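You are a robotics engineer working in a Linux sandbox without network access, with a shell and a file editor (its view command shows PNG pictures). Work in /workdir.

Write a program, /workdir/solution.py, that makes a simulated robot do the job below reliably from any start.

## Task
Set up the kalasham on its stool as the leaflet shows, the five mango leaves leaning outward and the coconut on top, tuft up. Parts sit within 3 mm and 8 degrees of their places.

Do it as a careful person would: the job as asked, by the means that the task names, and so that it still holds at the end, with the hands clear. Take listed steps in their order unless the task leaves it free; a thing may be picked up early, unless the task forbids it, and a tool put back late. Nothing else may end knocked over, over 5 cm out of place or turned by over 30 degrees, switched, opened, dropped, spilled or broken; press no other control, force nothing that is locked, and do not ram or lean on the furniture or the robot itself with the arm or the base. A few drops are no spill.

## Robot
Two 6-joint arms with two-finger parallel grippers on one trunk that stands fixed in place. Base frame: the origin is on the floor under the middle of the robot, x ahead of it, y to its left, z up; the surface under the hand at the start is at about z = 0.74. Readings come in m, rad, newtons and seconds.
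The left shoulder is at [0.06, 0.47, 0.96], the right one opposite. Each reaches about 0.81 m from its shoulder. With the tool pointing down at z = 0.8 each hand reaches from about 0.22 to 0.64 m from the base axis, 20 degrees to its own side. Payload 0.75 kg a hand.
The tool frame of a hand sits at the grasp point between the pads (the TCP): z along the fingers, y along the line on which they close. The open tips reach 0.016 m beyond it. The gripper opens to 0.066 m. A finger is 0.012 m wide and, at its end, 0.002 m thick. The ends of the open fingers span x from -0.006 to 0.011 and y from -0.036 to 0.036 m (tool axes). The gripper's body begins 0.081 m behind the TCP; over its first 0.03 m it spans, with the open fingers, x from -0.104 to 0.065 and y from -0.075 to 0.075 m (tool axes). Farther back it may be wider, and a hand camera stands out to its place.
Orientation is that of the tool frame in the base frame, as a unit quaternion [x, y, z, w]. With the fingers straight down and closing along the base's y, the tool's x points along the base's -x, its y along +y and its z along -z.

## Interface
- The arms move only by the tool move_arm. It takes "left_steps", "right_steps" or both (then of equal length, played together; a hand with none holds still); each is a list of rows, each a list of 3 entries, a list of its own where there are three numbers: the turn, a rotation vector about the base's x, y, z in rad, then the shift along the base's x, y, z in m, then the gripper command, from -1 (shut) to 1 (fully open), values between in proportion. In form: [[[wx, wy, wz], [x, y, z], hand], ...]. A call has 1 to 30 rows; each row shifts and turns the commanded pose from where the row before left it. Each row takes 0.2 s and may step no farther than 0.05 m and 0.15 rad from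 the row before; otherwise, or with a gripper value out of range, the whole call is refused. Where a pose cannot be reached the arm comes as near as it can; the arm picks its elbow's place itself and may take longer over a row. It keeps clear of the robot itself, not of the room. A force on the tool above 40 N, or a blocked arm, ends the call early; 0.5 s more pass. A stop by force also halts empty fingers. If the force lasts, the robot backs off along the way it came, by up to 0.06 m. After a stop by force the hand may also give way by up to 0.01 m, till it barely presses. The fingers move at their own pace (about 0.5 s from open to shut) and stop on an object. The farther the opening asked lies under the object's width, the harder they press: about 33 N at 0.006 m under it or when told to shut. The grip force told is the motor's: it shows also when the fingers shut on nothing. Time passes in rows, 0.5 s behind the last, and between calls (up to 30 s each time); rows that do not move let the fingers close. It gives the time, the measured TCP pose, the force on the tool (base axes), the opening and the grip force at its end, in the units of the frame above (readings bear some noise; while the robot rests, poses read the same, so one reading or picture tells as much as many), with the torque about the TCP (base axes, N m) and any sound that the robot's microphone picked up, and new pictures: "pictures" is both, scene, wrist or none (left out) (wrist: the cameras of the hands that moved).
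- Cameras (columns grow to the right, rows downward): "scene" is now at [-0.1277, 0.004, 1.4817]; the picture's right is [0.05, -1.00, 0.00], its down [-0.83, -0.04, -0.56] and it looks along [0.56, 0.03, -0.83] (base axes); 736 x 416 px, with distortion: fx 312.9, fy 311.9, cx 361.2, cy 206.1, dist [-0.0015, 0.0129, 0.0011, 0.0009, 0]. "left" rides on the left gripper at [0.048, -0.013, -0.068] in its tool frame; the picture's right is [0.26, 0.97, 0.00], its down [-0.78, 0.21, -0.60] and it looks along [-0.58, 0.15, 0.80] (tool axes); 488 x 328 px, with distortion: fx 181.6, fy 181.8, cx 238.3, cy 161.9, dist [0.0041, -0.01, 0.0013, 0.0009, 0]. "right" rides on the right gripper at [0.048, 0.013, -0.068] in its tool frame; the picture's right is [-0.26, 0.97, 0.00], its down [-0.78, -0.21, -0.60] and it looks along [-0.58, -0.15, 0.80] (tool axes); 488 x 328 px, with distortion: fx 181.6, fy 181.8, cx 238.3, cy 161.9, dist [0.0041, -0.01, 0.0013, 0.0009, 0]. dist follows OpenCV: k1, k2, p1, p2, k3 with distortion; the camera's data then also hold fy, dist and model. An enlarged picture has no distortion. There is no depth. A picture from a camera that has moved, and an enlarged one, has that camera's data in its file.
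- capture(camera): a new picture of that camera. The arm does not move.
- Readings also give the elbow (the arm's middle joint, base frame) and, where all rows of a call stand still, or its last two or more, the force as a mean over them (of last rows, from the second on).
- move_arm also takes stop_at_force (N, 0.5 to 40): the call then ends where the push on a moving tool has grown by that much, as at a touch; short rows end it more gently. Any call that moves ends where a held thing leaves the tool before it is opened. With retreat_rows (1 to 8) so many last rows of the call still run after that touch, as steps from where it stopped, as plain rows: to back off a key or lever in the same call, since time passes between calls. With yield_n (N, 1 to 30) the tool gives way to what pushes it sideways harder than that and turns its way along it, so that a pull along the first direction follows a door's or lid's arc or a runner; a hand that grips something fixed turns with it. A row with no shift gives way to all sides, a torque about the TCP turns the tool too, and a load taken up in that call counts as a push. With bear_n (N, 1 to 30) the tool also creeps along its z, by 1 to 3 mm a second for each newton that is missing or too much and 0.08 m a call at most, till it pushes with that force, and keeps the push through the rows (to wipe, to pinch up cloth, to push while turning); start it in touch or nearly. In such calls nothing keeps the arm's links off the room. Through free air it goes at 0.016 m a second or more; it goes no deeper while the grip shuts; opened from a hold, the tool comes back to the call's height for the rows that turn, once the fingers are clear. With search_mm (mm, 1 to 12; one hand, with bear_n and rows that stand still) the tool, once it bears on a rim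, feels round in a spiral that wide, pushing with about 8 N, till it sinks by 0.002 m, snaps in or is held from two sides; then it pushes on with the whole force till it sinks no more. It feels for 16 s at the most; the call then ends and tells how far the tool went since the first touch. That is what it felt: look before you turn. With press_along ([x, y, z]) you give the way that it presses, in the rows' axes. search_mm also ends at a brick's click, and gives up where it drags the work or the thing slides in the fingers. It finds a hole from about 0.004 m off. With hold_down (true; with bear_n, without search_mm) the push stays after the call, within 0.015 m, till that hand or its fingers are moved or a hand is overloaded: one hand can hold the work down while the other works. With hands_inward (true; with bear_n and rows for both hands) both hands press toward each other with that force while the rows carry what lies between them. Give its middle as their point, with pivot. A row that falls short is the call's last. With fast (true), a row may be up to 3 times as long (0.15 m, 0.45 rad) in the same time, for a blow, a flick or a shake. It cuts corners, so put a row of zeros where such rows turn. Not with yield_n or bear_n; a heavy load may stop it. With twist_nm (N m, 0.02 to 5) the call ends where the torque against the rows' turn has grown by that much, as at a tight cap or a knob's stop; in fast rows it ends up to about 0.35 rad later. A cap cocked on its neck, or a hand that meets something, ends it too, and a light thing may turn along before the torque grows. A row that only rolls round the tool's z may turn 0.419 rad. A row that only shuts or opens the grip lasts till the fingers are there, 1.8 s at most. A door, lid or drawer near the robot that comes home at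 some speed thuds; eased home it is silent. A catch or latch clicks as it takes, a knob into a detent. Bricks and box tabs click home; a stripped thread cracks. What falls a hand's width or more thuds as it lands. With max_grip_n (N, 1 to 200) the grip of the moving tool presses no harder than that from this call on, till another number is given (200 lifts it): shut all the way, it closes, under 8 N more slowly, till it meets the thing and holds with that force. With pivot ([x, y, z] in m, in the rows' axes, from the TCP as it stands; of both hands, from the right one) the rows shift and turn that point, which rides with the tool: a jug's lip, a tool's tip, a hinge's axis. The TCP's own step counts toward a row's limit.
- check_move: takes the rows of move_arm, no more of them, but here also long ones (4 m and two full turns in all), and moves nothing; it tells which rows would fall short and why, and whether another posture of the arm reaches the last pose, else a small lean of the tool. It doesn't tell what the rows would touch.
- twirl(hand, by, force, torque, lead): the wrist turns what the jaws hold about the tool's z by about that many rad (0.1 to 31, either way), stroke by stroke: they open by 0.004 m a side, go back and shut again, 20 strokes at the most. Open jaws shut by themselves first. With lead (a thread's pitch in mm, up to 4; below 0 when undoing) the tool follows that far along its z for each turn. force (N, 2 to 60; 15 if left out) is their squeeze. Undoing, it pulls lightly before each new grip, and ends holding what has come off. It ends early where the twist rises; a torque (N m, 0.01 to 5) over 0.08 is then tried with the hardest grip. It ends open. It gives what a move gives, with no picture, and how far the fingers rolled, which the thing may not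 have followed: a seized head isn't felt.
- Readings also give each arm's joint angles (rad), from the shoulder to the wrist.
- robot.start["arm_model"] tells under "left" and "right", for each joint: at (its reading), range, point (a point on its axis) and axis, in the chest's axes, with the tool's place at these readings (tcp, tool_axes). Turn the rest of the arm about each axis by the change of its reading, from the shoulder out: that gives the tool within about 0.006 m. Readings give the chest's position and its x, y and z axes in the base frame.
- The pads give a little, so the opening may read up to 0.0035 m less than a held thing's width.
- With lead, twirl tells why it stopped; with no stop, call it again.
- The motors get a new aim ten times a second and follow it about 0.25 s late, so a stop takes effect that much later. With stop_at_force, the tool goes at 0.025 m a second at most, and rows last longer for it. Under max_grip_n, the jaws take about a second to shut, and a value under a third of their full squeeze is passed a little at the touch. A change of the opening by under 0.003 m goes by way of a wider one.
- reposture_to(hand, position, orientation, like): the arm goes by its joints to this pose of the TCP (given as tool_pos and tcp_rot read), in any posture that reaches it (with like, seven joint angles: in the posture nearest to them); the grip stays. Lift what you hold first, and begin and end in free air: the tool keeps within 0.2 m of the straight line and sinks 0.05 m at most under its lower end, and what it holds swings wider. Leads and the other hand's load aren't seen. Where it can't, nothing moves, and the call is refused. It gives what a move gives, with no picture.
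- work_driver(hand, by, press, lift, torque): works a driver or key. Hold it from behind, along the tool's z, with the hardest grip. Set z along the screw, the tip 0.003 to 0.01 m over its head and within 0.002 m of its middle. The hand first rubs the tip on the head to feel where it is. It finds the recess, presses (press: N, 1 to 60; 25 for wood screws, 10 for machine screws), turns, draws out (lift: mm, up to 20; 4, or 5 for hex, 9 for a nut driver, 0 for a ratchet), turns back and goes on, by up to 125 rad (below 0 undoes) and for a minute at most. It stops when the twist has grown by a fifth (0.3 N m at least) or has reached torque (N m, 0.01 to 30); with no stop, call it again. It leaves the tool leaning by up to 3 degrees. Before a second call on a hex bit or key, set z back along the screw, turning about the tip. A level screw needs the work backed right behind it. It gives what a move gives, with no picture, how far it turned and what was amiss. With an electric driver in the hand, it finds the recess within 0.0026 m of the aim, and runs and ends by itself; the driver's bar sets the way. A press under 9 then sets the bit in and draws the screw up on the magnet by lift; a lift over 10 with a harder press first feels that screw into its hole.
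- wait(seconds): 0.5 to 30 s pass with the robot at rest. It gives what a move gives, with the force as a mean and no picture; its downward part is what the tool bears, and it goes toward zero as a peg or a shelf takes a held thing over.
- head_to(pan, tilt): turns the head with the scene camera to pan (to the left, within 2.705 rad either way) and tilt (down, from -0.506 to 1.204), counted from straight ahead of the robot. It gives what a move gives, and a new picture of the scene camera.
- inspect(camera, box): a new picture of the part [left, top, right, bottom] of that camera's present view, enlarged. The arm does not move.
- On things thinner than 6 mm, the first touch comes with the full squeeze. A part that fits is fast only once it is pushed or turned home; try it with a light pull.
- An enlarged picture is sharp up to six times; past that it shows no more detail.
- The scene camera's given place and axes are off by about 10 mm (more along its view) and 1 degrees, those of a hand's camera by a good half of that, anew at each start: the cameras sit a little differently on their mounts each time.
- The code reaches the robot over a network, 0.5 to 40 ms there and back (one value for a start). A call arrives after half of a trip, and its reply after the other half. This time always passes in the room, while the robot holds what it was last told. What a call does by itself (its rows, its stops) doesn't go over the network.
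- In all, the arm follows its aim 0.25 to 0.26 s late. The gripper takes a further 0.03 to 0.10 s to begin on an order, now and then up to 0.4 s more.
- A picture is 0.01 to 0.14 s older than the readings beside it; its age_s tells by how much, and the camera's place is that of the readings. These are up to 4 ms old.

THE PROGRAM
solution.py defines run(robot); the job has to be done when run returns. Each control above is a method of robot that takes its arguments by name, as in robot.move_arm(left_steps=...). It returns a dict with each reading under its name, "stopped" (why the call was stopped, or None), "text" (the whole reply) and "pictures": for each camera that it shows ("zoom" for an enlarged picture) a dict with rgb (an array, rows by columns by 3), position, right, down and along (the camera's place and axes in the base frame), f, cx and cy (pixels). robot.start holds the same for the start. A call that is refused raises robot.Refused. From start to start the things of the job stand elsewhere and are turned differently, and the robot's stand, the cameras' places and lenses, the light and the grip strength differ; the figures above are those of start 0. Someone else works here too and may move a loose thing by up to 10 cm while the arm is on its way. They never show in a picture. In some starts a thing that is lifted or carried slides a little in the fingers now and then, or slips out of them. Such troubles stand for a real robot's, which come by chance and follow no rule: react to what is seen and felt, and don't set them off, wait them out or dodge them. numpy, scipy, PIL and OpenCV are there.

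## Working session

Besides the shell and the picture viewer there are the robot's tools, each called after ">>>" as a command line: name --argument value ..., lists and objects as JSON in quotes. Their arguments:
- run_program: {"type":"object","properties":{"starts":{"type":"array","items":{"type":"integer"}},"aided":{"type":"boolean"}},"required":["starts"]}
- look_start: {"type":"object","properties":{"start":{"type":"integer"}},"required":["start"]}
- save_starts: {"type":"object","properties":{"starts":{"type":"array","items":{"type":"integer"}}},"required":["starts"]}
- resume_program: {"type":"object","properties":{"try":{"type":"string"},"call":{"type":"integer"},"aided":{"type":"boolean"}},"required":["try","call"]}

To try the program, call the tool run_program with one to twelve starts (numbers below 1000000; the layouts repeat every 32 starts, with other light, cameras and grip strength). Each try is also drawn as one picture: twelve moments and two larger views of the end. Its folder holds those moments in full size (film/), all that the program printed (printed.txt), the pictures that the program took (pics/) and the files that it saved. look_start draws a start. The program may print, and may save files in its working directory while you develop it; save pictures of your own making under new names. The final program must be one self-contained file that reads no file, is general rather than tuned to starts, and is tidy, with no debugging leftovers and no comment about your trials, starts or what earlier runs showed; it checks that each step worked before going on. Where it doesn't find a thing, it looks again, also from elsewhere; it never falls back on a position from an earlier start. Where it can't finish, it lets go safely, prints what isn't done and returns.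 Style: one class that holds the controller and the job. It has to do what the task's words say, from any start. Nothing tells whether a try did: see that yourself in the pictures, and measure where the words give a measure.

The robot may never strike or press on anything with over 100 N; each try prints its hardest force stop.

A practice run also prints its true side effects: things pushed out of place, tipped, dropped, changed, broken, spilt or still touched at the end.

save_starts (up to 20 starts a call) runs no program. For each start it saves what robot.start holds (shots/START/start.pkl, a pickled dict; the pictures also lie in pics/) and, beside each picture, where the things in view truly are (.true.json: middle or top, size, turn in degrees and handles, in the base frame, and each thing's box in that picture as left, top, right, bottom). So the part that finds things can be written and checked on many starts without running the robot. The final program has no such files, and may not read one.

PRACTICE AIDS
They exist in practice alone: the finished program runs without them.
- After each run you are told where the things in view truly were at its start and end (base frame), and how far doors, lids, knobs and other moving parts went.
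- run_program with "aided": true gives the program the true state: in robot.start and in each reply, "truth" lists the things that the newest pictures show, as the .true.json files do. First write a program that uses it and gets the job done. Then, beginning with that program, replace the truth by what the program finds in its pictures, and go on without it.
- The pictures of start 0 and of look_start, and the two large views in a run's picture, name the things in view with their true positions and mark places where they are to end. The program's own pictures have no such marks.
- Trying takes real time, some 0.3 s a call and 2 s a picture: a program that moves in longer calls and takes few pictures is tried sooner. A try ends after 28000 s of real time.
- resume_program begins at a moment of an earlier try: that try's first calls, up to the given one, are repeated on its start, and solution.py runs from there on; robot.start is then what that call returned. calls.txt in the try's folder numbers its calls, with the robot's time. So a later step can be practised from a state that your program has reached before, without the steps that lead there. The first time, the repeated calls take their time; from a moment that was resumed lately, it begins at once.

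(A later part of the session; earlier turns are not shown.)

```bash
cd /workdir && cat src/r_skills.py
```

```text
    # ------------------------------------------------------------ taking, passing and setting down

    def approach(self, hand, name, grasp):
        """Brings the open fingers before a part, where that hand's camera sees it well, and measures it again."""
        T, middle = self.where(name), self.middle(name)
        before_it = back(T @ grasp['at'], STANDOFF)
        tools = [turned(back(before_it, far), turn, middle)
                 for far, turn in zip(self.random.uniform(0, 0.03, 60), self.random.normal(0, 20 * DEG, (60, 3)))]
        q, straight = postures(self.arm[hand], np.array(tools)), self.reach(hand, before_it)
        things = self.obstacles(hand)
        q = q[(slack(q) > 0.05) & (travel(q, straight) < 0.17) & (self.clearance(hand, q, things, WIDEST) > 6 * MM)]
        self.opening[hand] = WIDEST if len(q) else grasp['opening']
        others = [thing for thing in things if length((thing[1] - T).ravel()) > 1e-9]
        focus = carry(T @ grasp['at'], FINGERTIP)
        post = self.best_view(hand, q[:16], [(self.shape(name), T)], focus, others, straight)[0] if len(q) else straight
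        self.go(hand, post, still=3)
        own, head = self.views((hand, 'scene'), self.extent(name), name)
        worth, = self.measure({name: doubt(3 * MM, 4 * DEG)}, [dict(own, doubt=doubt(0, 0)), dict(head, doubt=VIEW_DOUBT[1])])
        if worth < SURE:
            raise Setback(f'the {kind_of(name)} is not where it was')

    def pinch(self, hand, tool, grasp):
        """Goes in to a tool frame and shuts the fingers."""
        self.opening[hand] = grasp['opening']
        self.go(hand, self.reach(hand, back(tool, 45 * MM)), still=2)
        self.settle(hand, back(tool, 22 * MM), tool, limit=1.1 * MM)
        self.glide(hand, back(tool, 11 * MM), tool, still=2)
        self.grip(hand, 0)
        if abs(self.width(hand) - grasp['width']) > 6 * MM or self.width(hand) < (grasp['width'] - 2 * MM) / 2:
            width = self.width(hand)
            self.let_go(hand, grasp['opening'])
            raise Setback(f'the fingers shut to {width / MM:.0f} mm instead of {grasp["width"] / MM:.0f}')

    def let_go(self, hand, opening):
        """Opens the fingers and draws them back."""
        if self.held[hand] is not None:
            name = self.held[hand][0]
            if self.held[OTHER[hand]] is None or self.held[OTHER[hand]][0] != name:
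                self.at[name] = self.where(name)
        self.held[hand] = None
        self.grip(hand, opening)
        tool = linkage(self.arm[hand], self.wanted[hand])[0]
        way = np.array([back(tool, far * MM) for far in (10, 20, 32, 45)])
        self.glide(hand, *way[slack(postures(self.arm[hand], way)) > -0.05], pace=0.25)

    def come_to(self, name):
        """Brings a hand before a loose part. Gives the hand, its grasp and the part's frame as that hand sees it."""
        _, hand, grasp = self.best_grasp(name, self.at[name])
        for _ in range(3):
            if hand is None:
                raise Setback(f'there is no way to grasp the {kind_of(name)}')
            self.rest(OTHER[hand])
            self.approach(hand, name, grasp)
            seen = self.at[name]
            sunk = lowered(self.shape(name), seen, -UP, self.ground())[2, 3] - seen[2, 3]
            sunk = sunk if -3 * MM < sunk < 6 * MM else 0
            self.at[name] = raised(seen, sunk)
            looker, (_, hand, grasp) = hand, self.best_grasp(name, self.at[name], loyalty=3)
            if hand == looker and travel(postures(self.arm[hand], back(seen @ grasp['at'], STANDOFF)), self.wanted[hand]) < 0.25:
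                return hand, grasp, seen
        raise Setback(f'no grasp of the {kind_of(name)} stays possible')

    def take(self, name):
        """Picks a loose part up. A grasp that fails is remembered."""
        hand, grasp, seen = self.come_to(name)
        self.tried.append(seen @ grasp['at'])
        self.pinch(hand, seen @ grasp['at'], grasp)
        if name in self.done:
            self.done.remove(name)
        self.held[hand] = (name, inverse(grasp['holds']))
        self.lift(hand, grasp['opening'], self.at.pop(name))
        self.tried.pop()

    def draw_out(self, hand):
        """Draws a leaf up out of its slot, in a grip too light to wedge it there."""
        tool = self.tool(hand)
        self.play(hand, [], still=4, max_grip_n=5)
        for step in range(9):
            risen = (self.tool(hand) - tool)[2, 3]
            if risen > 17 * MM:
                return self.play(hand, [], still=5, max_grip_n=200)
            q = self.reach(hand, raised(tool, risen + 4 * MM))
            self.play(hand, [q + (0.2 + 0.05 * step) * SAG * levers(self.arm[hand], q, FINGERTIP)], still=2)
        self.glide(hand, self.tool(hand))
        self.play(hand, [], still=1, max_grip_n=200)
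        raise Setback('the leaf is stuck in its slot')

    def lift(self, hand, opening, T):
        """Lifts what the fingers have shut on from a frame. If it is stuck or not held well, it is let go again."""
        name, tool = self.held[hand][0], self.tool(hand)
        low, high = raised(tool, 25 * MM), shifted(tool, rise(kind_of(name), T))
        try:
            if name in LEAVES and T[2, 2] > 0.97:
                self.draw_out(hand)
            self.glide(hand, low, high, pace=0.25, still=3)
            self.learn(hand, 0.7)
            if not self.check_load(hand):
                self.go(hand, self.reach(hand, high))
                self.glide(hand, low, raised(tool, 3 * MM), pace=0.25)
                raise Setback(f'the {kind_of(name)} is not in the hand as it should be')
        except Setback:
            self.let_go(hand, opening)
            self.at[name] = T
            raise

    def show(self, hand):
        """Raises and turns a hand so that the head sees more of its load."""
        (name, G), tool = self.held[hand], self.tool(hand)
        tools = [raised(turned(tool, turn, tool[:3, 3]), 50 * MM) for turn in self.random.normal(0, 35 * DEG, (80, 3))]
        q = postures(self.arm[hand], np.array(tools))
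        q = q[(slack(q) > 0.08) & (travel(q, self.wanted[hand]) < 0.35)]
        q = q[self.clearance(hand, q, self.obstacles(hand), carried=self.held[hand]) > 12 * MM][:12]

        def doubt_left(posture):
            limbs = self.limbs(hand, posture)
            T = limbs[0][1] @ G
            return blur(self.insight('scene', self.head, [(self.shape(name), T)], carry(T, self.shape(name)['middle']), limbs))

        if len(q):
            self.go(hand, min(q, key=doubt_left), still=3)

    def check_load(self, hand):
        """Measures how a part lies in the fingers. Gives whether it was seen there."""
        for attempt in range(3):
            if self.width(hand) < EMPTY:
                break
            if attempt:
                self.show(hand)
            if self.measure_load(hand, (30 + 30 * attempt) * MM):
                return True
        return False

    def measure_load(self, hand, margin):
        name, G = self.held[hand]
        tool, shape = self.tool(hand), self.shape(name)
        views = self.views((hand, 'scene'), self.extent(name, margin), name)
        views = [dict(views[0], doubt=doubt(0.3 * MM, 0)), dict(views[1], doubt=VIEW_DOUBT[1])]
        best = dict(worth=0)
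        for swung in (0, 18, -18, 36, -36, 60, -60, 90, -90):
            T = turned(tool @ G, tool[:3, 1] * swung * DEG, carry(tool, FINGERTIP))
            spread = swinging(tool, carry(T, shape['middle']), 2 * MM, 7 * DEG)
            (result,), moved = fit([(shape, T, spread)], views)
            best = max(best, rated(kind_of(name), shape, result, moved), key=lambda item: item['worth'])
            if best['worth'] > 0.55:
                break
        if best['worth'] > SURE:
            self.note(name, best['T'])
        return best['worth'] > SURE

    def centre_marigold(self):
        """Grips the marigold where it lies askew on the pot, holds it level just over its seat and lets it go."""
        hand, grasp, seen = self.come_to('marigold')
        self.pinch(hand, seen @ grasp['at'], grasp)
        tool = raised(self.seat_for('marigold'), 4 * MM) @ grasp['at']
        self.glide(hand, raised(self.tool(hand), 3 * MM), raised(tool, 2 * MM), tool, still=2)
        for _ in range(2):
            if length(self.miss(hand, tool, FINGERTIP)) > MM:
                self.learn(hand, 0.8)
                self.glide(hand, tool, still=2)
        self.let_go(hand, grasp['opening'])
        self.at['marigold'] = self.seat_for('marigold')
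        self.done.append('marigold')
        self.review()

    def pass_over(self, giver):
        """Passes a leaf to the other hand. Gives whether a way to do so was found."""
        name, taker = self.held[giver][0], OTHER[giver]
        plan = self.meeting(giver)
        if plan is None:
            return False
        q, grasp = plan
        self.rest(taker)
        self.go(giver, q, still=3)
        self.approach(taker, name, grasp)
        self.pinch(taker, self.where(name) @ grasp['at'], grasp)
        self.held[taker] = (name, inverse(grasp['holds']))
        self.let_go(giver, self.width(giver) + 12 * MM)
        self.rest(giver)
        if not self.check_load(taker):
            raise Setback('the leaf was not passed on as it should be')
        return True

    def put_down(self, hand):
        """Sets a hand's load down on the felt."""
        name, G = self.held[hand]
        goal = self.spare_place(hand)
        if goal is None:
            raise Setback(f'there is no place to put the {kind_of(name)} down')
        tool = goal @ inverse(G)
        self.go(hand, self.reach(hand, raised(tool, 40 * MM)), still=3)
        self.settle(hand, raised(tool, 12 * MM), tool, limit=2 * MM)
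        self.glide(hand, raised(tool, -MM), still=2)
        self.let_go(hand, self.width(hand) + 10 * MM)

    def measure_on(self, name, posts, shift, turn):
        """Measures a part together with what it is to sit on. Gives whether both were made out."""
        support = SEATS[kind_of(name)].support
        views = self.looks(posts, np.vstack([self.extent(name, 8 * MM), self.extent(support, 5 * MM)]))
        return min(self.measure(paired(name, shift, turn), self.veiled(views, name, support))) > SURE

    def misfit(self, name):
        """How far a part is beside its seat, how far above it, and by what angle it is off."""
        T, seat = self.where(name), self.seat_for(name)
        return length((T - seat)[:2, 3]), (T - seat)[2, 3], gap(T, seat)[1]

    def line_up(self, hand, seat, lead, posts, extra=0):
        """Brings a held part over its seat, shifted by a lead, and measures it there. Gives its height over the
        seat, the change of posture per metre of height, and by how many times the allowed it would miss going down.

        The shoulder alone does the lowering, as the other joints would stick and slip on the way."""
        name, G = self.held[hand]
        way, foot = SEATS[kind_of(name)], UP * self.shape(name)['skin'][:, 2].min()
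        point, tool = carry(G, foot), shifted(seat, lead + way.entry * UP) @ inverse(G)
        q = self.reach(hand, tool)
        lift = np.eye(6)[1] / levers(self.arm[hand], q, point)[1]
        hover = raised(linkage(self.arm[hand], q + (way.hover - way.entry) * lift)[0], extra)
        self.settle(hand, hover, raised(hover, -10 * MM), point, 0.7 * MM + extra / 8)
        if not self.measure_on(name, posts, 1.5 * MM + extra / 14, (2 + extra / (7 * MM)) * DEG):
            raise Setback(f'the {kind_of(name)} and the {way.support} cannot be made out together')
        seat = shifted(self.seat_for(name), lead)
        height = (carry(self.where(name), foot) - carry(seat, foot))[2]
        entering = linkage(self.arm[hand], self.posture(hand) - (height - way.entry) * lift)[0] @ self.held[hand][1]
        aside = length((carry(entering, foot) - carry(seat, foot))[:2])
        return height, lift, max(aside / (0.8 * MM), gap(entering, seat)[1] / way.lean)

    def bring(self, hand, seat):
        """Carries a part to well over its seat. Gives whether it still lies in the fingers as it did."""
        name, G = self.held[hand]
        self.go(hand, self.reach(hand, raised(seat, SEATS[kind_of(name)].hover + 30 * MM) @ inverse(G)), still=3)
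        if name in HEAVY and not self.check_load(hand):
            raise Setback(f'the {kind_of(name)} is not in the hand as it should be')
        return angle(G[:3, 2], self.held[hand][1][:3, 2]) < 6 * DEG

    def posts_for(self, hand, seat):
        """Posts from which a held part is seen well together with its seat, out of the way of the arm that holds it."""
        name, G = self.held[hand]
        shape, way = self.shape(name), SEATS[kind_of(name)]
        high, tool, low = (raised(seat, height) @ inverse(G) for height in (way.hover + 30 * MM, way.hover, way.drop))
        arm = [limb for T in (high, low) for limb in self.limbs(hand, self.reach(hand, T))]
        arm += self.limbs(hand, self.reach(hand, back(low, 45 * MM)))[1:]
        parts, things = [(shape, tool @ G), (self.shape(way.support), self.at[way.support])], self.solids(way.support)
        focus = carry(raised(seat, way.hover - 4 * MM), UP * shape['skin'][:, 2].min())
        own = self.insight(hand, tool @ self.arm[hand]['mount'], parts, focus, things + [(arm[0][0], tool)])
        posts = self.lookouts(OTHER[hand], parts, focus, things + arm, own)
        return posts + [(hand, None)] * int(blur(own) < 5 or len(posts) < 2)

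    def place(self, hand, seat, posts):
        """Lines a held part up over its seat, by what the cameras see, lowers it and lets it go.

        The pot and the collar have some play, which is used to keep them over the middle of the stool."""
        name = self.held[hand][0]
        way, stacked = SEATS[kind_of(name)], name in ('pot', 'collar')
        lead = limited(-self.astray.get(way.support, 0 * UP), 0.6 * MM) * stacked
        self.line_up(hand, seat, lead, posts, 14 * MM)
        for attempt in range(10):
            height, lift, miss = self.line_up(hand, self.seat_for(name), lead, posts)
            if miss > 1 + 0.15 * attempt:
                continue
            hover = self.wanted[hand]
            self.move(hand, [hover - (height - (way.drop or -1.5 * MM)) * lift], 0.1, still=2)
            if way.drop:
                break
            seen = self.measure_on(name, posts, 2 * MM, 3 * DEG)
            aside, above, _ = self.misfit(name)
            if name in LEAVES and aside < 3 * MM and above < way.stuck:
                self.move(hand, [self.wanted[hand] - np.clip(2 * above - 2 * MM, 0, 8 * MM) * lift], 0.1, still=1)
                break
            if name not in LEAVES and seen and aside < 1.8 * MM and above < way.stuck:
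                if not stacked or length(self.offset(name)) < (1.2 + 0.2 * attempt) * MM:
                    break
                lead = limited(lead - 0.6 * self.offset(name), MM)
            self.move(hand, [hover + 0.2 * height * lift], 0.15, still=1)
        else:
            raise Setback(f'the {kind_of(name)} does not go into its place')
        self.let_go(hand, self.width(hand) + 10 * MM)

    def offset(self, name):
        """How far a part is beside the middle of the stool, summed up through its supports."""
        own = (self.where(name) - self.seat_for(name))[:3, 3] * [1, 1, 0]
        return own + self.astray.get(SEATS[kind_of(name)].support, 0)

    def sits_well(self, name):
        """Whether a part is where it belongs; a leaf that is down in its socket can't be far off."""
        aside, above, turn = self.misfit(name)
        if name in LEAVES:
            return aside < 4 * MM and above < 2.6 * MM and turn < 9 * DEG
        return aside < 2.5 * MM and abs(above) < 2.2 * MM and turn < (7.5 if name == 'collar' else 4) * DEG

    def seated(self, name, posts):
        """Measures a part that has been let go on its support. Gives whether it sits well."""
        self.at[name] = self.seat_for(name)
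        seen = self.measure_on(name, posts, 3 * MM, 5 * DEG)
        self.astray[name] = self.offset(name)
        return seen and self.sits_well(name)
```

```bash
cd /workdir && cat src/q_plan.py src/g_grasps.py
```

```text
    # ------------------------------------------------------------ planning

    def seats(self, name):
        """The frames that a part may have in its place; a support that isn't in its own counts as being there."""
        kind, support = kind_of(name), SEATS[kind_of(name)].support
        base = self.at[support] if support in ['stool'] + self.done else self.seats(support)[0]
        base = base @ frame(p=SEATS[kind].height * UP)
        if kind == 'leaf':
            taken = [self.at[other][:3, 3] for other in self.done if other in LEAVES and other != name]
            return np.array([T for T in base @ SOCKETS if all(length(T[:3, 3] - p) > 25 * MM for p in taken)])
        # One socket is to face the robot, as nearly as can be with a leaf pointing to a side of the stool.
        ahead = spin(2, np.pi + wrap(bearing(self.at['stool'][:3, 0]), 18 * DEG))
        return frame(ahead @ symmetries(kind)[:, :3, :3], base[:3, 3])

    def next_seats(self, name):
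        """The seats to choose from now: the far sockets come first, as other leaves would bar the way to them."""
        seats = self.seats(name)
        far = (seats[:, 0, 3] > self.at['stool'][0, 3] + 20 * MM) & (name in LEAVES)
        return seats[far] if far.any() else seats

    def seat_for(self, name):
        """The seat that is nearest to a part as it is now."""
        seats, T = self.seats(name), self.where(name)
        if name == 'collar':
            seats = seats[0] @ frame(spin(2, np.arange(20) * 18 * DEG))
        seat = seats[length((seats - T).reshape(-1, 16)).argmin()]
        if kind_of(name) in ('leaf', 'collar'):
            return seat
        return frame(swing(T[:3, 2], seat[:3, 2]) @ T[:3, :3], seat[:3, 3])

    def ease(self, hand, ways, things, opening):
        """What it costs the tool to pass each row of frames: infinite where joints or room don't allow it."""
        q = postures(self.arm[hand], np.stack(ways, 1))
        spare = np.minimum(slack(q).min(1), 0.9 - np.ptp(q, axis=1).max(1))
        free, opening = np.where(spare > 0.04, 1.0, 0.0), np.broadcast_to(opening, len(q))
        for key in range(len(ways)):
            live = np.flatnonzero(free > 0)
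            free[live] = np.minimum(free[live], self.clearance(hand, q[live, key], things, opening[live]))
        return np.where(free > 0, np.exp(-np.abs(spare) / 0.15) + np.exp(-np.abs(free) / (2.5 * MM)), np.inf)

    def placing(self, hand, name, holds, widths, goals=None):
        """The cost of setting a part down, for each way to hold it and each goal (its seats if none are given)."""
        seat = SEATS[kind_of(name)]
        hover, drop = (seat.hover, seat.drop) if goals is None else (10 * MM, 0)
        goals = self.next_seats(name) if goals is None else goals
        tools = raised(goals @ holds[:, None], drop).reshape(-1, 4, 4)
        ways = [tools, raised(tools, hover - drop), raised(tools, hover - drop + 30 * MM), back(tools, 20 * MM),
                back(tools, 45 * MM)]
        opening = np.repeat(np.minimum(widths + 10 * MM, WIDEST), len(goals))
        return self.ease(hand, ways, self.solids(name), opening).reshape(len(holds), len(goals))

    def carrying(self, hand, name, start, tools):
        """The cost of carrying a part from postures to tool frames."""
        end = postures(self.arm[hand], tools)
        return 0.3 * travel(start, end) + (3 * self.sway(hand, start, end, (start + end) / 2) if name in HEAVY else 0)

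    def relaying(self, hand, name):
        """For each grasp of a leaf in a hand, the cost of having it seated by way of the other hand."""
        grasps = self.grasps['leaf']
        if hand not in self.relays:
            direct = grasps['cost'] + self.placing(OTHER[hand], name, grasps['at'], grasps['width']).min(1)
            good = np.flatnonzero(direct < np.inf)
            good = good[np.argsort(direct[good])][::len(good) // 40 + 1]
            self.crowds.update({i: crowding(grasps, grasps['at'][i], grasps['width'][i]) for i in good if i not in self.crowds})
            self.relays[hand] = np.min([np.full(len(direct), DETOUR + 2)] + [direct[i] + self.crowds[i] for i in good], 0)
        return DETOUR + self.relays[hand]

    def best_grasp(self, name, T, hands=HANDS, loyalty=0.3):
        """The cost, hand and grasp to take a part at a frame; best is one that can seat it without a change of grip."""
        kind, shape = kind_of(name), self.shape(name)
        grasps = askew(shape, self.grasps[kind], T) if kind == 'leaf' else all_round(kind, self.grasps[kind], T)
        things = self.solids(name) + [(shape, T)]
        tools, best = T @ grasps['at'], (np.inf, None, None)
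        for failed in self.tried:
            grasps['cost'] = grasps['cost'] + 1.5 * np.exp(-length(tools[:, :3, 3] - failed[:3, 3]) / (15 * MM)
                                                           - angle(tools[:, :3, 2], failed[:3, 2]) / (30 * DEG))
        for hand in hands:
            cost = self.ease(hand, [back(tools, far) for far in (0, 10 * MM, 25 * MM, STANDOFF)], things, grasps['opening'])
            lifted = postures(self.arm[hand], shifted(tools, rise(kind, T)))
            live = np.flatnonzero((cost < np.inf) & (slack(lifted) > 0.04))
            if not len(live):
                continue
            usable = subset(grasps, live)
            _, first, like = np.unique(usable['number'], return_index=True, return_inverse=True)
            onward = self.placing(hand, name, usable['holds'][first], usable['width'][first])[like]
            onward += self.carrying(hand, name, lifted[live, None], self.next_seats(name) @ usable['holds'][:, None])
            onward = np.minimum(onward.min(1), self.relaying(hand, name)[usable['base']] if kind == 'leaf' else DETOUR)
            way = travel(postures(self.arm[hand], back(tools[live], STANDOFF)), self.wanted[hand])
            cost = cost[live] + usable['cost'] + onward + loyalty * way
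            if cost.min() < best[0]:
                best = (cost.min(), hand, subset(usable, cost.argmin()))
        return best

    def meeting(self, giver):
        """A posture in which a hand can pass on the leaf that it holds, and the other hand's grasp; or None."""
        (name, G), taker = self.held[giver], OTHER[giver]
        grasps, giving = self.grasps['leaf'], inverse(G)
        cost = grasps['cost'] + crowding(grasps, giving, self.width(giver))
        cost += np.minimum(self.placing(taker, name, grasps['at'], grasps['width']).min(1), self.relaying(taker, name))
        grasps, cost = subset(grasps, np.argsort(cost)[:24]), np.sort(cost)[:24]
        spots = self.random.uniform((0.33, -0.3, 0.86), (0.55, 0.3, 1.0), (5000, 3))
        spots = spots[length((spots - self.at['stool'][:3, 3])[:, :2]) > 0.17]
        R = Rotation.from_quat(self.random.standard_normal((len(spots), 4))).as_matrix()
        frames = frame(R, spots - R @ self.shape(name)['middle'])
        frames = frames[slack(postures(self.arm[giver], frames @ giving)) > 0.15]
        mine, theirs = postures(self.arm[giver], frames @ giving), postures(self.arm[taker], frames[:, None] @ grasps['at'])
        total = (cost + np.exp(-slack(theirs) / 0.15) + (np.exp(-slack(mine) / 0.15) + 2 * frames[:, 2, 3]
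                                                         + 0.3 * travel(mine, self.wanted[giver]))[:, None])
        for i, j in zip(*np.unravel_index(np.argsort(total, None)[:60], total.shape)):
            grasp, tool = subset(grasps, j), frames[i:i + 1] @ giving
            taking = frames[i:i + 1] @ grasp['at']
            if (total[i, j] + self.ease(taker, [taking, back(taking, STANDOFF)], self.solids() + self.limbs(giver, mine[i])[2:], WIDEST)
                    + self.ease(giver, [tool, back(tool, STANDOFF)], self.solids(), WIDEST))[0] < np.inf:
                return mine[i], dict(grasp, holds=grasp['at'])
        return None

    def spare_place(self, hand):
        """A frame on the felt at which a hand can set its load down and it can be taken up better; or None."""
        name, G = self.held[hand]
        shape, board = self.shape(name), self.at['board']
        R = spin(2, np.arange(12) * 30 * DEG) @ spin(1, RESTS[kind_of(name)][0][0] * DEG)
        if kind_of(name) in ('ring', 'marigold'):
            R = np.vstack([R, R @ spin(0, np.pi)])
        askew = np.repeat([0, 2], [len(R), 12])
        R = np.vstack([R, R[:12] @ R[0].T @ self.where(name)[:3, :3]])
        x, y = combinations(np.linspace(-0.12, 0.12, 7), np.linspace(-0.34, 0.34, 18))
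        spots = carry(board, np.column_stack([x, y, 0 * x]))
        rim = spots[:, None] + circle(shape['reach'] * 0.8, 5 * MM, 16)[0]
        spots = spots[room(np.hstack([rim, spots[:, None] + 5 * MM * UP]), self.solids(*FURNITURE), 0.05).min(1) > 12 * MM]
        heights = -((shape['skin'] - shape['middle']) @ R[:, 2].T).min(0)
        goals = frame(R, spots[:, None] + heights[:, None] * UP - R @ shape['middle']).reshape(-1, 4, 4)
        cost = self.placing(hand, name, inverse(G)[None], np.array([self.width(hand)]), goals).reshape(len(spots), -1) + askew
        usable = np.flatnonzero(cost.min(1) < np.inf)
        near = length(spots[usable] - self.at['stool'][:3, 3]) + self.random.uniform(0, 0.12, len(usable))
        options = [(cost[i].min(), goals[i * len(R) + cost[i].argmin()]) for i in usable[np.argsort(near)[:10]]]
        return min(options, key=lambda option: option[0] + self.best_grasp(name, option[1], loyalty=0)[0],
                   default=(0, None))[1]

# ---------------------------------------------------------------- grasps and seats

LEAVES = tuple(f'leaf{number}' for number in range(1, 6))
PARTS = ('ring', 'pot', 'marigold', 'collar') + LEAVES + ('coconut',)
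HEAVY = ('pot', 'collar', 'coconut')
FURNITURE = ('table', 'board', 'wall', 'trunk')
# For each part: what it sits on and how high; the heights over its seat at which it is lined up, has to be
# centred and is let go; how far over its seat it may stick and still slide in; how far it may lean as it goes in.
Seat = namedtuple('Seat', 'support height hover entry drop stuck lean')
SEATS = {kind: Seat(support, *np.array(sizes) * MM, lean * DEG) for kind, support, *sizes, lean in (
    ('ring', 'stool', 4.2, 11, 5, 0, 4.2, 2.0), ('pot', 'ring', 3.2, 13, 1, 0, 2.5, 1.0),
    ('marigold', 'pot', 72.8, 42, 35, 35, 0, 3.0), ('collar', 'pot', 83.4, 20, 2, 0, 2.5, 2.0),
    ('leaf', 'collar', 18.0, 20, 11, 0, 7.5, 2.5), ('coconut', 'collar', 13.0, 14, 1, 0, 2.5, 1.5))}
SOCKETS = frame(spin(2, np.arange(5) * 72 * DEG)) @ frame(p=(44.5 * MM, 0, 0))
FINGERTIP = np.array([3, 0, 16]) * MM
STANDOFF, LIFT = 60 * MM, 60 * MM
DETOUR = 4.0


def kind_of(name):
    return name.rstrip('0123456789')


def stage(name):
    """The step of the leaflet that a part belongs to."""
    return list(SEATS).index(kind_of(name))


def back(T, distance):
    """Tool frames drawn back along their fingers."""
    return T @ frame(p=-distance * UP)


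def raised(T, height):
    return shifted(T, height * UP)


def paired(name, shift, turn):
    """The doubts about a part and about what it sits on."""
    support = SEATS[kind_of(name)].support
    return {name: doubt(shift, turn), support: doubt(1.5 * MM, 0.3 * DEG if support in ('stool', 'ring') else DEG)}


def symmetries(kind):
    """The turns that leave a part looking the same."""
    count = dict(leaf=1, collar=5).get(kind, 24)
    turns = spin(2, np.arange(count) * 2 * np.pi / count)
    return frame(np.vstack([turns, turns @ spin(0, np.pi)]) if kind in ('ring', 'marigold') else turns)


def pinches(kind, shape):
    """Ways to pinch a part (mm, degrees): point, closing line, approach, turns about the closing line,
    depths of the fingertips, width and cost."""
    leans = (0, 15, -15, 30, -30, 42, -42)
    if kind == 'ring':
        return [((32.5 - abs(lean) / 40, lean * (0.115 + abs(lean) / 420), 5), EX, -UP, (lean,), (7, 4), 5 + abs(lean) / 10,
                 (lean / 45) ** 2) for lean in leans]
    if kind == 'pot':
        flare = spin(1, 34 * DEG)
        return ([((0, 0, 84 - turn / 7), EY, EX, (turn,), (4,), 61, 1 + abs(turn) / 30) for turn in (-8, 0, 8, 15, 21)]
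                + [((29.6, 0, 94.6), flare[:, 0], -flare[:, 2], leans[:5], (5, 3), 3, 0)])
    if kind == 'marigold':
        return [((43.8, 0, 0), spin(1, a * DEG)[:, 0], -spin(1, a * DEG)[:, 2], leans, (5, 3), 16, a / 100)
                for a in (0, 10, 20, 45, 60, 70)]
    if kind == 'collar':
        between = heading(36 * DEG)
        return [((44.5, 0, 28), EX, -UP, leans, (6, 3.5), 9, 0), ((44.5, 0, 28), EY, -UP, leans + (55,), (6, 3.5), 14.4, 4.5),
                ((21.4, 0, 6), EX, UP, leans[:5], (6, 3.5), 3, 1), (45 * between + 17.5 * UP, UP, -between, leans[:3], (6,), 3, 1)]
    if kind == 'coconut':
        return [((0, 0, 119), EY, -UP, range(0, 151, 15), (10, 6), 28, 0)]
    found = [((0, 0, 19), EX, EY, (0, 30, -30, 180, 150, 210), (6, 3.5), 3, 1.5),
             ((0, 0, 19), EY, EX, range(-15, 76, 15), (6, 3.5), 8, 1.5)]
    for i in (28, 56, 84, 112):
        point, along = shape['spine'][i] / MM, shape['along'][i]
        found.append((point, np.cross(along, EY), EY, range(-45, 226, 15), (6, 0, -5), 2, i / 200))
        if 40 < i < 90:
            found.append((point, EY, np.cross(EY, along), range(-45, 46, 15), (6, 3), 2 * shape['half'][i] / MM, 1.0))
    return found


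def make_grasps(kind, shape):
    """Arrays of grasps: "at" (the tool in the part's frame), "opening", "width" and "cost"."""
    rows = []
    for point, closing, approach, turns, depths, width, cost in pinches(kind, shape):
        for turn, depth, roll in zip(*combinations(turns, depths, (1, -1))):
            R = axes(rot(closing * turn * DEG) @ approach, roll * closing)
            opening = min((width + dict(collar=12, pot=12).get(kind, 16)) * MM, WIDEST)
            rows.append((frame(R, np.array(point) * MM + depth * MM * R[:, 2] - R @ FINGERTIP), opening, width * MM,
                         cost + (depths[0] - depth) / 14))
    grasps = dict(zip(('at', 'opening', 'width', 'cost'), map(np.array, zip(*rows))))
    free = [gripper_room(back(grasps['at'], far), grasps['opening'], [(shape, np.eye(4))]) for far in (0, 20 * MM)]
    return subset(grasps, np.min(free, 0) > 2 * MM * (kind == 'leaf'))


def subset(grasps, which):
    return {key: column[which] for key, column in grasps.items()}


def rise(kind, T):
    """The shift that lifts a part off its place; a coconut that lies is stood up by its tuft."""
    lying = T[:3, 2] - UP if kind == 'coconut' and T[2, 2] < 0.8 else 0 * UP
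    return LIFT * UP - lying * [0.06, 0.06, 0.06]


def swivelled(at, turns):
    """Tool frames turned about their fingertips."""
    R = Rotation.from_rotvec(turns).as_matrix() @ at[:, :3, :3]
    return frame(R, carry(at, FINGERTIP) - R @ FINGERTIP)


def all_round(kind, grasps, T):
    """The grasps of a turned part at a frame with all their like ones; "holds" is the tool's frame once the part is
    lifted, and "number" is the same for those that hold it alike.

    A coconut that lies is taken across its tuft, and swings round between the fingers till it hangs."""
    turns, lies = symmetries(kind), kind == 'coconut' and T[2, 2] < 0.8
    turn, number = combinations(range(len(turns)), range(len(grasps['at'])))
    at = turns[turn] @ grasps['at'][number]
    grasps = dict(subset(grasps, number), at=at, holds=at, number=number)
    if not lies:
        return grasps
    up, line = T[2, :3], at[:, :3, 1]
    hang = np.arctan2(np.cross(up, UP) @ line.T, up[2])
    holds = swivelled(at, line * (hang - np.clip(hang, -15 * DEG, 15 * DEG))[:, None])
    return subset(dict(grasps, holds=holds, number=np.arange(len(at)), cost=grasps['cost'] + 2 * np.abs(line @ up)),
                  np.abs(at[:, 2, 2]) < 0.55)


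def askew(shape, grasps, T):
    """The grasps of a leaf at a frame, also turned about its rib; "base" is the grasp that each comes from.

    Pinched on its faces a leaf rolls into the fingers; by its rims it stays as it is. In a slot it jams unless it
    is pulled close to its stem."""
    slotted = T[2, 2] > 0.97
    skew, base = combinations((0,) if slotted else (0, 13, -13, 26, -26, 39, -39, 52, -52), range(len(grasps['at'])))
    grasps = subset(grasps, base)
    tips, rolls = carry(grasps['at'], FINGERTIP), np.abs(grasps['at'][:, 1, 1]) < 0.5
    rib = np.where(tips[:, 2:] < shape['spine'][0, 2], UP, shape['along'][cKDTree(shape['spine']).query(tips)[1]])
    at = swivelled(grasps['at'], rib * (skew * DEG)[:, None])
    return subset(dict(grasps, at=at, holds=np.where(rolls[:, None, None], grasps['at'], at), base=base,
                       number=np.where(rolls, base, np.arange(len(at))),
                       opening=grasps['opening'] + rolls * np.abs(skew) * 0.35 * MM,
                       cost=grasps['cost'] + (skew / np.where(rolls, 30, 20)) ** 2 + slotted * np.abs(tips[:, 0]) / (3 * MM)),
                  rolls | (np.abs(skew) < 30))


def crowding(grasps, at, width):
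    """What it costs to take each grasp of a part that another gripper holds: infinite if they would touch."""
    gripper = [(make_fingers(width + 12 * MM), at), (make_housing(), at)]
    free = np.min([gripper_room(back(grasps['at'], far), grasps['opening'], gripper) for far in (0, 20 * MM)], 0)
    return np.where(free > 4 * MM, np.exp(1 - np.abs(free) / (4 * MM)), np.inf)
```

```bash
cd /workdir && cat src/m_core.py src/n_route.py
```

```text
# ---------------------------------------------------------------- the controller and the job

class Setback(Exception):
    """A step didn't work out; the job looks again and goes on from what it sees."""


class Kalasham:
    """Builds the kalasham: it looks, plans, moves, and checks each step in its pictures."""

    patience = 30

    def __init__(self, robot):
        self.robot, self.reply = robot, robot.start
        self.random = np.random.default_rng(1)
        self.lens = {name: robot.start['pictures'][name] for name in ('scene',) + HANDS}
        self.mount = {hand: inverse(self.read_frame(hand)) @ camera_frame(self.lens[hand]) for hand in HANDS}
        self.nominal = {hand: make_arm(hand, self.mount[hand]) for hand in HANDS}
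        self.arm = dict(self.nominal)
        self.head = camera_frame(self.lens['scene'])
        self.opening = {hand: WIDEST for hand in HANDS}
        self.held = {hand: None for hand in HANDS}
        self.wanted, self.drag, self.aim = {}, {}, {}
        for hand in HANDS:
            self.start_over(hand)
        self.shapes = make_shapes()
        self.grasps = {kind: make_grasps(kind, self.shapes[kind]) for kind in SEATS}
        self.at = dict(trunk=np.eye(4))
        self.white, self.astray = {}, dict(stool=np.zeros(3))
        self.done, self.tried = [], []
        self.relays, self.crowds = {}, {}
        self.ready = False

    # ------------------------------------------------------------ readings and motion

    def read_frame(self, hand):
        return frame(Rotation.from_quat(self.reply[hand + '_tcp_rot']).as_matrix(), self.reply[hand + '_tool_pos'])

    def posture(self, hand, read=None):
        """The motor angles, from the tool's frame as it is read, which is finer than the joint readings."""
        joints = np.delete(self.reply[hand + '_joint angles'], 2) * np.where([1, 0, 0, 1, 0, 1], -SIDE[hand], 1)
        if abs(joints[4]) < 0.1:
            return joints
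        read = self.read_frame(hand) if read is None else read
        return joints + wrap(postures(self.nominal[hand], read, np.sign(joints[4])) - joints)

    def tool(self, hand):
        """Where the tool really is."""
        return linkage(self.arm[hand], self.posture(hand))[0]

    def width(self, hand):
        return self.reply[hand + '_grip_width']

    def reach(self, hand, T):
        """The posture for a tool frame."""
        q = postures(self.arm[hand], T)
        if np.min(slack(q)) < -0.05:
            raise Setback(f'the {hand} hand cannot reach there')
        return q

    def asked(self, hand, q):
        """The frame to ask for, so that the soft joints come to a posture."""
        arm = self.nominal[hand]
        return linkage(arm, q + FRICTION * self.drag[hand] + SAG * levers(arm, q, -0.1 * UP))[0]

    def start_over(self, hand):
        """Takes the arm's present posture for the one that it was sent to."""
        self.wanted[hand], self.drag[hand] = self.posture(hand), np.zeros(6)
        self.learn(hand, 0)

    def learn(self, hand, share):
        """Allows for a share of the last miss in the moves that follow."""
        self.aim[hand] = self.asked(hand, self.wanted[hand] + share * (self.posture(hand) - self.wanted[hand]))

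    def play(self, hand, way, still=0, **options):
        """Sends postures as rows, one each, and then rows that stand still."""
        grip = float(np.clip(2 * self.opening[hand] / WIDEST - 1, -1, 1))
        rows = []
        for q in way:
            self.drag[hand] = np.clip(self.drag[hand] + (q - self.wanted[hand]) / 0.004, -1, 1)
            last, T = self.aim[hand], self.asked(hand, q)
            self.wanted[hand], self.aim[hand] = q, T
            turn, shift = rotvec(T[:3, :3] @ last[:3, :3].T), (T - last)[:3, 3]
            count = int(max(length(turn) / 0.148, length(shift) / 0.049)) + 1
            rows += [[(turn / count).tolist(), (shift / count).tolist(), grip]] * count
        rows += [[[0, 0, 0], [0, 0, 0], grip]] * still
        for first in range(0, len(rows), 30):
            try:
                self.reply = self.robot.move_arm(**{hand + '_steps': rows[first:first + 30]}, **options)
            except self.robot.Refused as refusal:
                self.start_over(hand)
                raise Setback(f'a move of the {hand} arm was refused') from refusal
            if self.reply['stopped'] or 'out of reach' in self.reply['text']:
                self.start_over(hand)
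                if self.width(hand) < EMPTY:
                    self.held[hand] = None
                raise Setback(f'the {hand} arm stopped: {self.reply["stopped"] or "out of reach"}')

    def paced(self, hand, corners, pace=1.0):
        """Postures a row apart along a way from the last one through the corners, eased at both ends."""
        corners = np.vstack([self.wanted[hand], corners])
        fine = np.vstack([np.linspace(a, b, 24, endpoint=False) for a, b in zip(corners, corners[1:])] + [corners[-1]])
        T = linkage(self.nominal[hand], fine)[0]
        turn = length(rotvec(T[1:, :3, :3] @ np.swapaxes(T[:-1, :3, :3], 1, 2)))
        cost = np.max([length(np.diff(T[:, :3, 3], axis=0)) / 0.04, turn / 0.13,
                       np.abs(np.diff(fine, axis=0)).max(1) / 0.16], 0) / pace
        done = np.r_[0, np.cumsum(cost + 1e-9)]
        count = int(np.ceil(done[-1] + 0.7))
        shares = np.minimum(0.5 + 0.5 * np.minimum(np.arange(count), np.arange(count)[::-1]), 1)
        shares = shares if shares.sum() >= done[-1] else np.r_[shares[:1], 1, shares[1:]]
        at = np.cumsum(shares) / shares.sum() * done[-1]
        return np.column_stack([np.interp(at, done, column) for column in fine.T])

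    def move(self, hand, corners, pace=1.0, still=0):
        self.play(hand, self.paced(hand, corners, pace), still)

    def glide(self, hand, *frames, pace=0.15, still=1):
        """Moves the tool slowly and straight through frames near by."""
        self.move(hand, self.reach(hand, np.array(frames)), pace, still)

    def miss(self, hand, goal, point):
        """How far a point that rides with the tool is from where a tool frame would have it."""
        return carry(self.tool(hand), point) - carry(goal, point)

    def settle(self, hand, goal, onward, point=FINGERTIP, limit=0.8 * MM):
        """Brings the tool exactly to a frame, each joint running up the way that it will go on."""
        q, line = self.reach(hand, goal), unit((onward - goal)[:3, 3])
        run_up = np.where(self.reach(hand, onward) > q, -RUN_UP, RUN_UP)
        sideways = self.across(hand, q, q + run_up, point, line)
        run_up = run_up * np.clip(6 * MM / sideways, 0.6, 1)
        for attempt in range(6):
            way = list(self.paced(hand, q + run_up, 0.4))
            self.play(hand, way + [q + run_up * share for share in (1, 0.65, 0.3, 0)], still=2)
            off = self.miss(hand, goal, point)
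            if length(off - 0.6 * line * (off @ line)) < limit * (1 + attempt / 8):
                break
            self.learn(hand, 1 if attempt == 0 else 0.6)

    def across(self, hand, a, b, point, line):
        return length(np.cross(np.diff(carry(linkage(self.arm[hand], [a, b])[0], point), axis=0)[0], line))

    def grip(self, hand, opening):
        self.opening[hand] = min(opening, WIDEST)
        self.play(hand, [], still=5)

    # ------------------------------------------------------------ looking

    def eye(self, camera):
        """A view without a picture: what the camera would show now."""
        blind = [part for hand in HANDS for part in self.limbs(hand)[:1 if hand == camera else None]]
        view = dict(lens_view(self.lens[camera], self.head), camera=camera, blind=blind,
                    doubt=VIEW_DOUBT[camera != 'scene'])
        if camera != 'scene':
            view.update(q=self.posture(camera), T=self.tool(camera) @ self.arm[camera]['mount'])
        return view

    def look(self, camera, points=None, box=None):
        """An enlarged picture that holds the points, as a view from where the camera really is."""
        eye = self.eye(camera)
        size = np.array(eye['rgb'].shape[1::-1])
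        if points is not None:
            uv = np.clip(project(eye, points), 0, size)
            half = np.clip(((uv.max(0) - uv.min(0)) / 2 / size).max(), 1 / 12, 0.5) * size
            middle = np.clip((uv.max(0) + uv.min(0)) / 2, half, size - half)
            box = np.r_[middle - half, middle + half]
        box = [int(round(x)) for x in ((0, 0, *size) if box is None else box)]
        picture = self.robot.inspect(camera=camera, box=box)['pictures']['zoom']
        return dict(eye, **lens_view(picture, eye['T']), white=self.white.get(camera))

    def overview(self):
        """The whole work area through the head's camera, put together from enlarged pictures."""
        size = np.array(self.lens['scene']['rgb'].shape[1::-1])
        uv = np.clip(project(self.eye('scene'), WORK_AREA), 0, size)
        tile = size // 4
        counts = np.ceil((uv.max(0) - uv.min(0)) / (tile - 4)).astype(int)
        low = np.minimum(uv.min(0), size - tile)
        high = np.maximum(uv.max(0) - tile, low)
        corners = np.column_stack(combinations(*[np.linspace(*span) for span in zip(low, high, counts)])).astype(int)
        return dict(mosaic([self.look('scene', box=np.r_[corner, corner + tile]) for corner in corners]), doubt=doubt(0, 0))

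    # ------------------------------------------------------------ keeping clear

    def shape(self, name):
        return self.shapes[kind_of(name)]

    def holder(self, name):
        return next((hand for hand in HANDS if self.held[hand] and self.held[hand][0] == name), None)

    def where(self, name):
        """A thing's frame, also while it is held."""
        hand = self.holder(name)
        return self.at[name] if hand is None else self.tool(hand) @ self.held[hand][1]

    def note(self, name, T):
        if kind_of(name) in ('ring', 'marigold') and T[2, 2] < 0:
            T = T @ frame(spin(0, np.pi))
        hand = self.holder(name)
        if hand is None:
            self.at[name] = T
        else:
            self.held[hand] = (name, inverse(self.tool(hand)) @ T)

    def middle(self, name):
        return carry(self.where(name), self.shape(name)['middle'])

    def solids(self, *but):
        """The things that stand or lie somewhere, with their frames."""
        return [(self.shape(name), T) for name, T in self.at.items() if name not in but]

    def limbs(self, hand, q=None, opening=None):
        """An arm's parts with their frames, the fingers first."""
        T, elbow = linkage(self.arm[hand], self.posture(hand) if q is None else q)
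        wrist = carry(T, -WRIST_TO_TCP * UP)
        return [(make_fingers(self.width(hand) if opening is None else opening), T), (make_housing(), T),
                (make_limb(elbow, wrist), np.eye(4)), (make_limb(self.arm[hand]['shoulder'], elbow), np.eye(4))]

    def loads(self, *but):
        """What the hands hold, with its frames."""
        return [(self.shape(held[0]), self.where(held[0])) for held in self.held.values() if held and held[0] not in but]

    def obstacles(self, hand):
        return self.solids() + self.limbs(OTHER[hand]) + self.loads(*(self.held[hand] or ())[:1])

    def clearance(self, hand, q, things, opening=None, carried=None):
        """For each posture, the room that the arm has beyond what it should have."""
        T, elbow = linkage(self.arm[hand], q)
        if opening is None:
            opening = max(self.width(hand), self.opening[hand])
        forearm = np.linspace(elbow, carry(T, -WRIST_TO_TCP * UP), 7, axis=-2)
        free = np.minimum(gripper_room(T, opening, things), room(forearm, things, 0.08).min(-1) - 0.05)
        if carried is not None:
            free = np.minimum(free, room(carry(T @ carried[1], self.shape(carried[0])['sparse']), things).min(-1) - 4 * MM)
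        return free

    def sway(self, hand, a, b, q):
        """How far postures tip the tool beyond what the change from posture a to b calls for."""
        a, b, q = (linkage(self.arm[hand], posture)[0][..., 2, :3] for posture in (a, b, q))
        return (angle(q, a) + angle(q, b) - angle(a, b)) / 2

    def route(self, hand, goal, sway):
        """Corners of a clear way to a posture on which the tool sways no more than so far, or None."""
        arm, start, things = self.arm[hand], self.posture(hand), self.obstacles(hand)
        least = min(self.clearance(hand, np.array([start, goal]), things, carried=self.held[hand]).min() - 2 * MM, 0)

        def clear(a, b):
            """Only near its ends may the way be as tight as they are."""
            q = np.linspace(a, b, int(travel(a, b) / 0.012) + 2)
            needed = np.minimum(least + 0.15 * np.minimum(travel(q, start), travel(q, goal)), 10 * MM)
            return self.sway(hand, start, goal, q).max() < sway and all(
                (self.clearance(hand, q[part], things, carried=self.held[hand]) >= needed[part]).all()
                for part in (slice(1, None, 5), slice(None)))

        if clear(start, goal):
            return [goal]
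        reached = ([[start]], [[goal]])
        for attempt in range(160):
            mine, theirs = reached[attempt % 2], reached[1 - attempt % 2]
            way = mine[self.random.integers(len(mine))] if attempt > 40 else mine[0]
            step = self.random.normal([0, -0.3, 0, 0, 0, 0], [0.12, 0.15, 0.25, 0.2, 0.25, 0.2])
            step += self.random.uniform(0, 0.3) * (rest_posture(hand) - way[-1])
            via = np.clip(way[-1] + step * self.random.uniform(0.4, 1 + attempt / 60), LOWEST, HIGHEST)
            if sway < np.pi:
                last, T = linkage(arm, [way[-1], via])[0]
                via = postures(arm, frame(spin(2, self.random.normal(0, 0.5)) @ last[:3, :3], T[:3, 3]))
            if slack(via) < 0 or not clear(way[-1], via):
                continue
            mine.append(way + [via])
            for rest in sorted(theirs, key=lambda other: travel(other[-1], via))[:3]:
                if clear(via, rest[-1]):
                    corners = way + [via] + rest[::-1]
                    return (corners[::-1] if attempt % 2 else corners)[1:]
        return None

    def go(self, hand, goal, still=0):
        """Takes an arm to a posture, round whatever is in the way; a heavy load stays as upright as it can."""
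        if travel(goal, self.wanted[hand]) < 1e-3 and not still:
            return
        heavy = self.held[hand] and self.held[hand][0] in HEAVY
        for sway in (14 * DEG, 28 * DEG, 4) if heavy else (4,):
            corners = self.route(hand, goal, sway)
            if corners is not None:
                self.move(hand, corners, 0.7 if self.held[hand] else 1.0, still)
                return self.learn(hand, 0.5) if still else None
        raise Setback(f'no clear way for the {hand} arm')

    def rest(self, hand):
        """Takes an arm out of the way, without tipping what it holds."""
        if not self.held[hand]:
            return self.go(hand, rest_posture(hand))
        tool, spots = self.tool(hand), self.random.uniform((0.28, 0.2, 0.92), (0.5, 0.45, 1.05), (400, 3))
        R = spin(2, self.random.normal(0, 1, len(spots))) @ tool[:3, :3]
        q = postures(self.arm[hand], frame(R, spots * [1, SIDE[hand], 1]))
        q = q[slack(q) > 0.1]
        q = q[np.argsort(travel(q, self.wanted[hand]))[:40]]
        q = q[self.clearance(hand, q, self.obstacles(hand), carried=self.held[hand]) > 13 * MM]
        self.go(hand, q[0] if len(q) else rest_posture(hand), still=3)

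    def viewpoints(self, hand, target, near, far, lowest, count=1500):
        """Postures within reach from which a hand's camera sees a point ahead of its fingers."""
        rise, distance = self.random.uniform(lowest, 85 * DEG, count), self.random.uniform(near, far, (count, 1))
        out = heading(self.random.uniform(0, 2 * np.pi, count)) * np.cos(rise)[:, None] + np.sin(rise)[:, None] * UP
        R = axes(-out, self.random.standard_normal((count, 3))) @ spin(0, -self.random.uniform(12, 24, count) * DEG)
        q = postures(self.arm[hand], frame(R, target + out * distance) @ inverse(self.arm[hand]['mount']))
        return q[slack(q) > 0.08]
```

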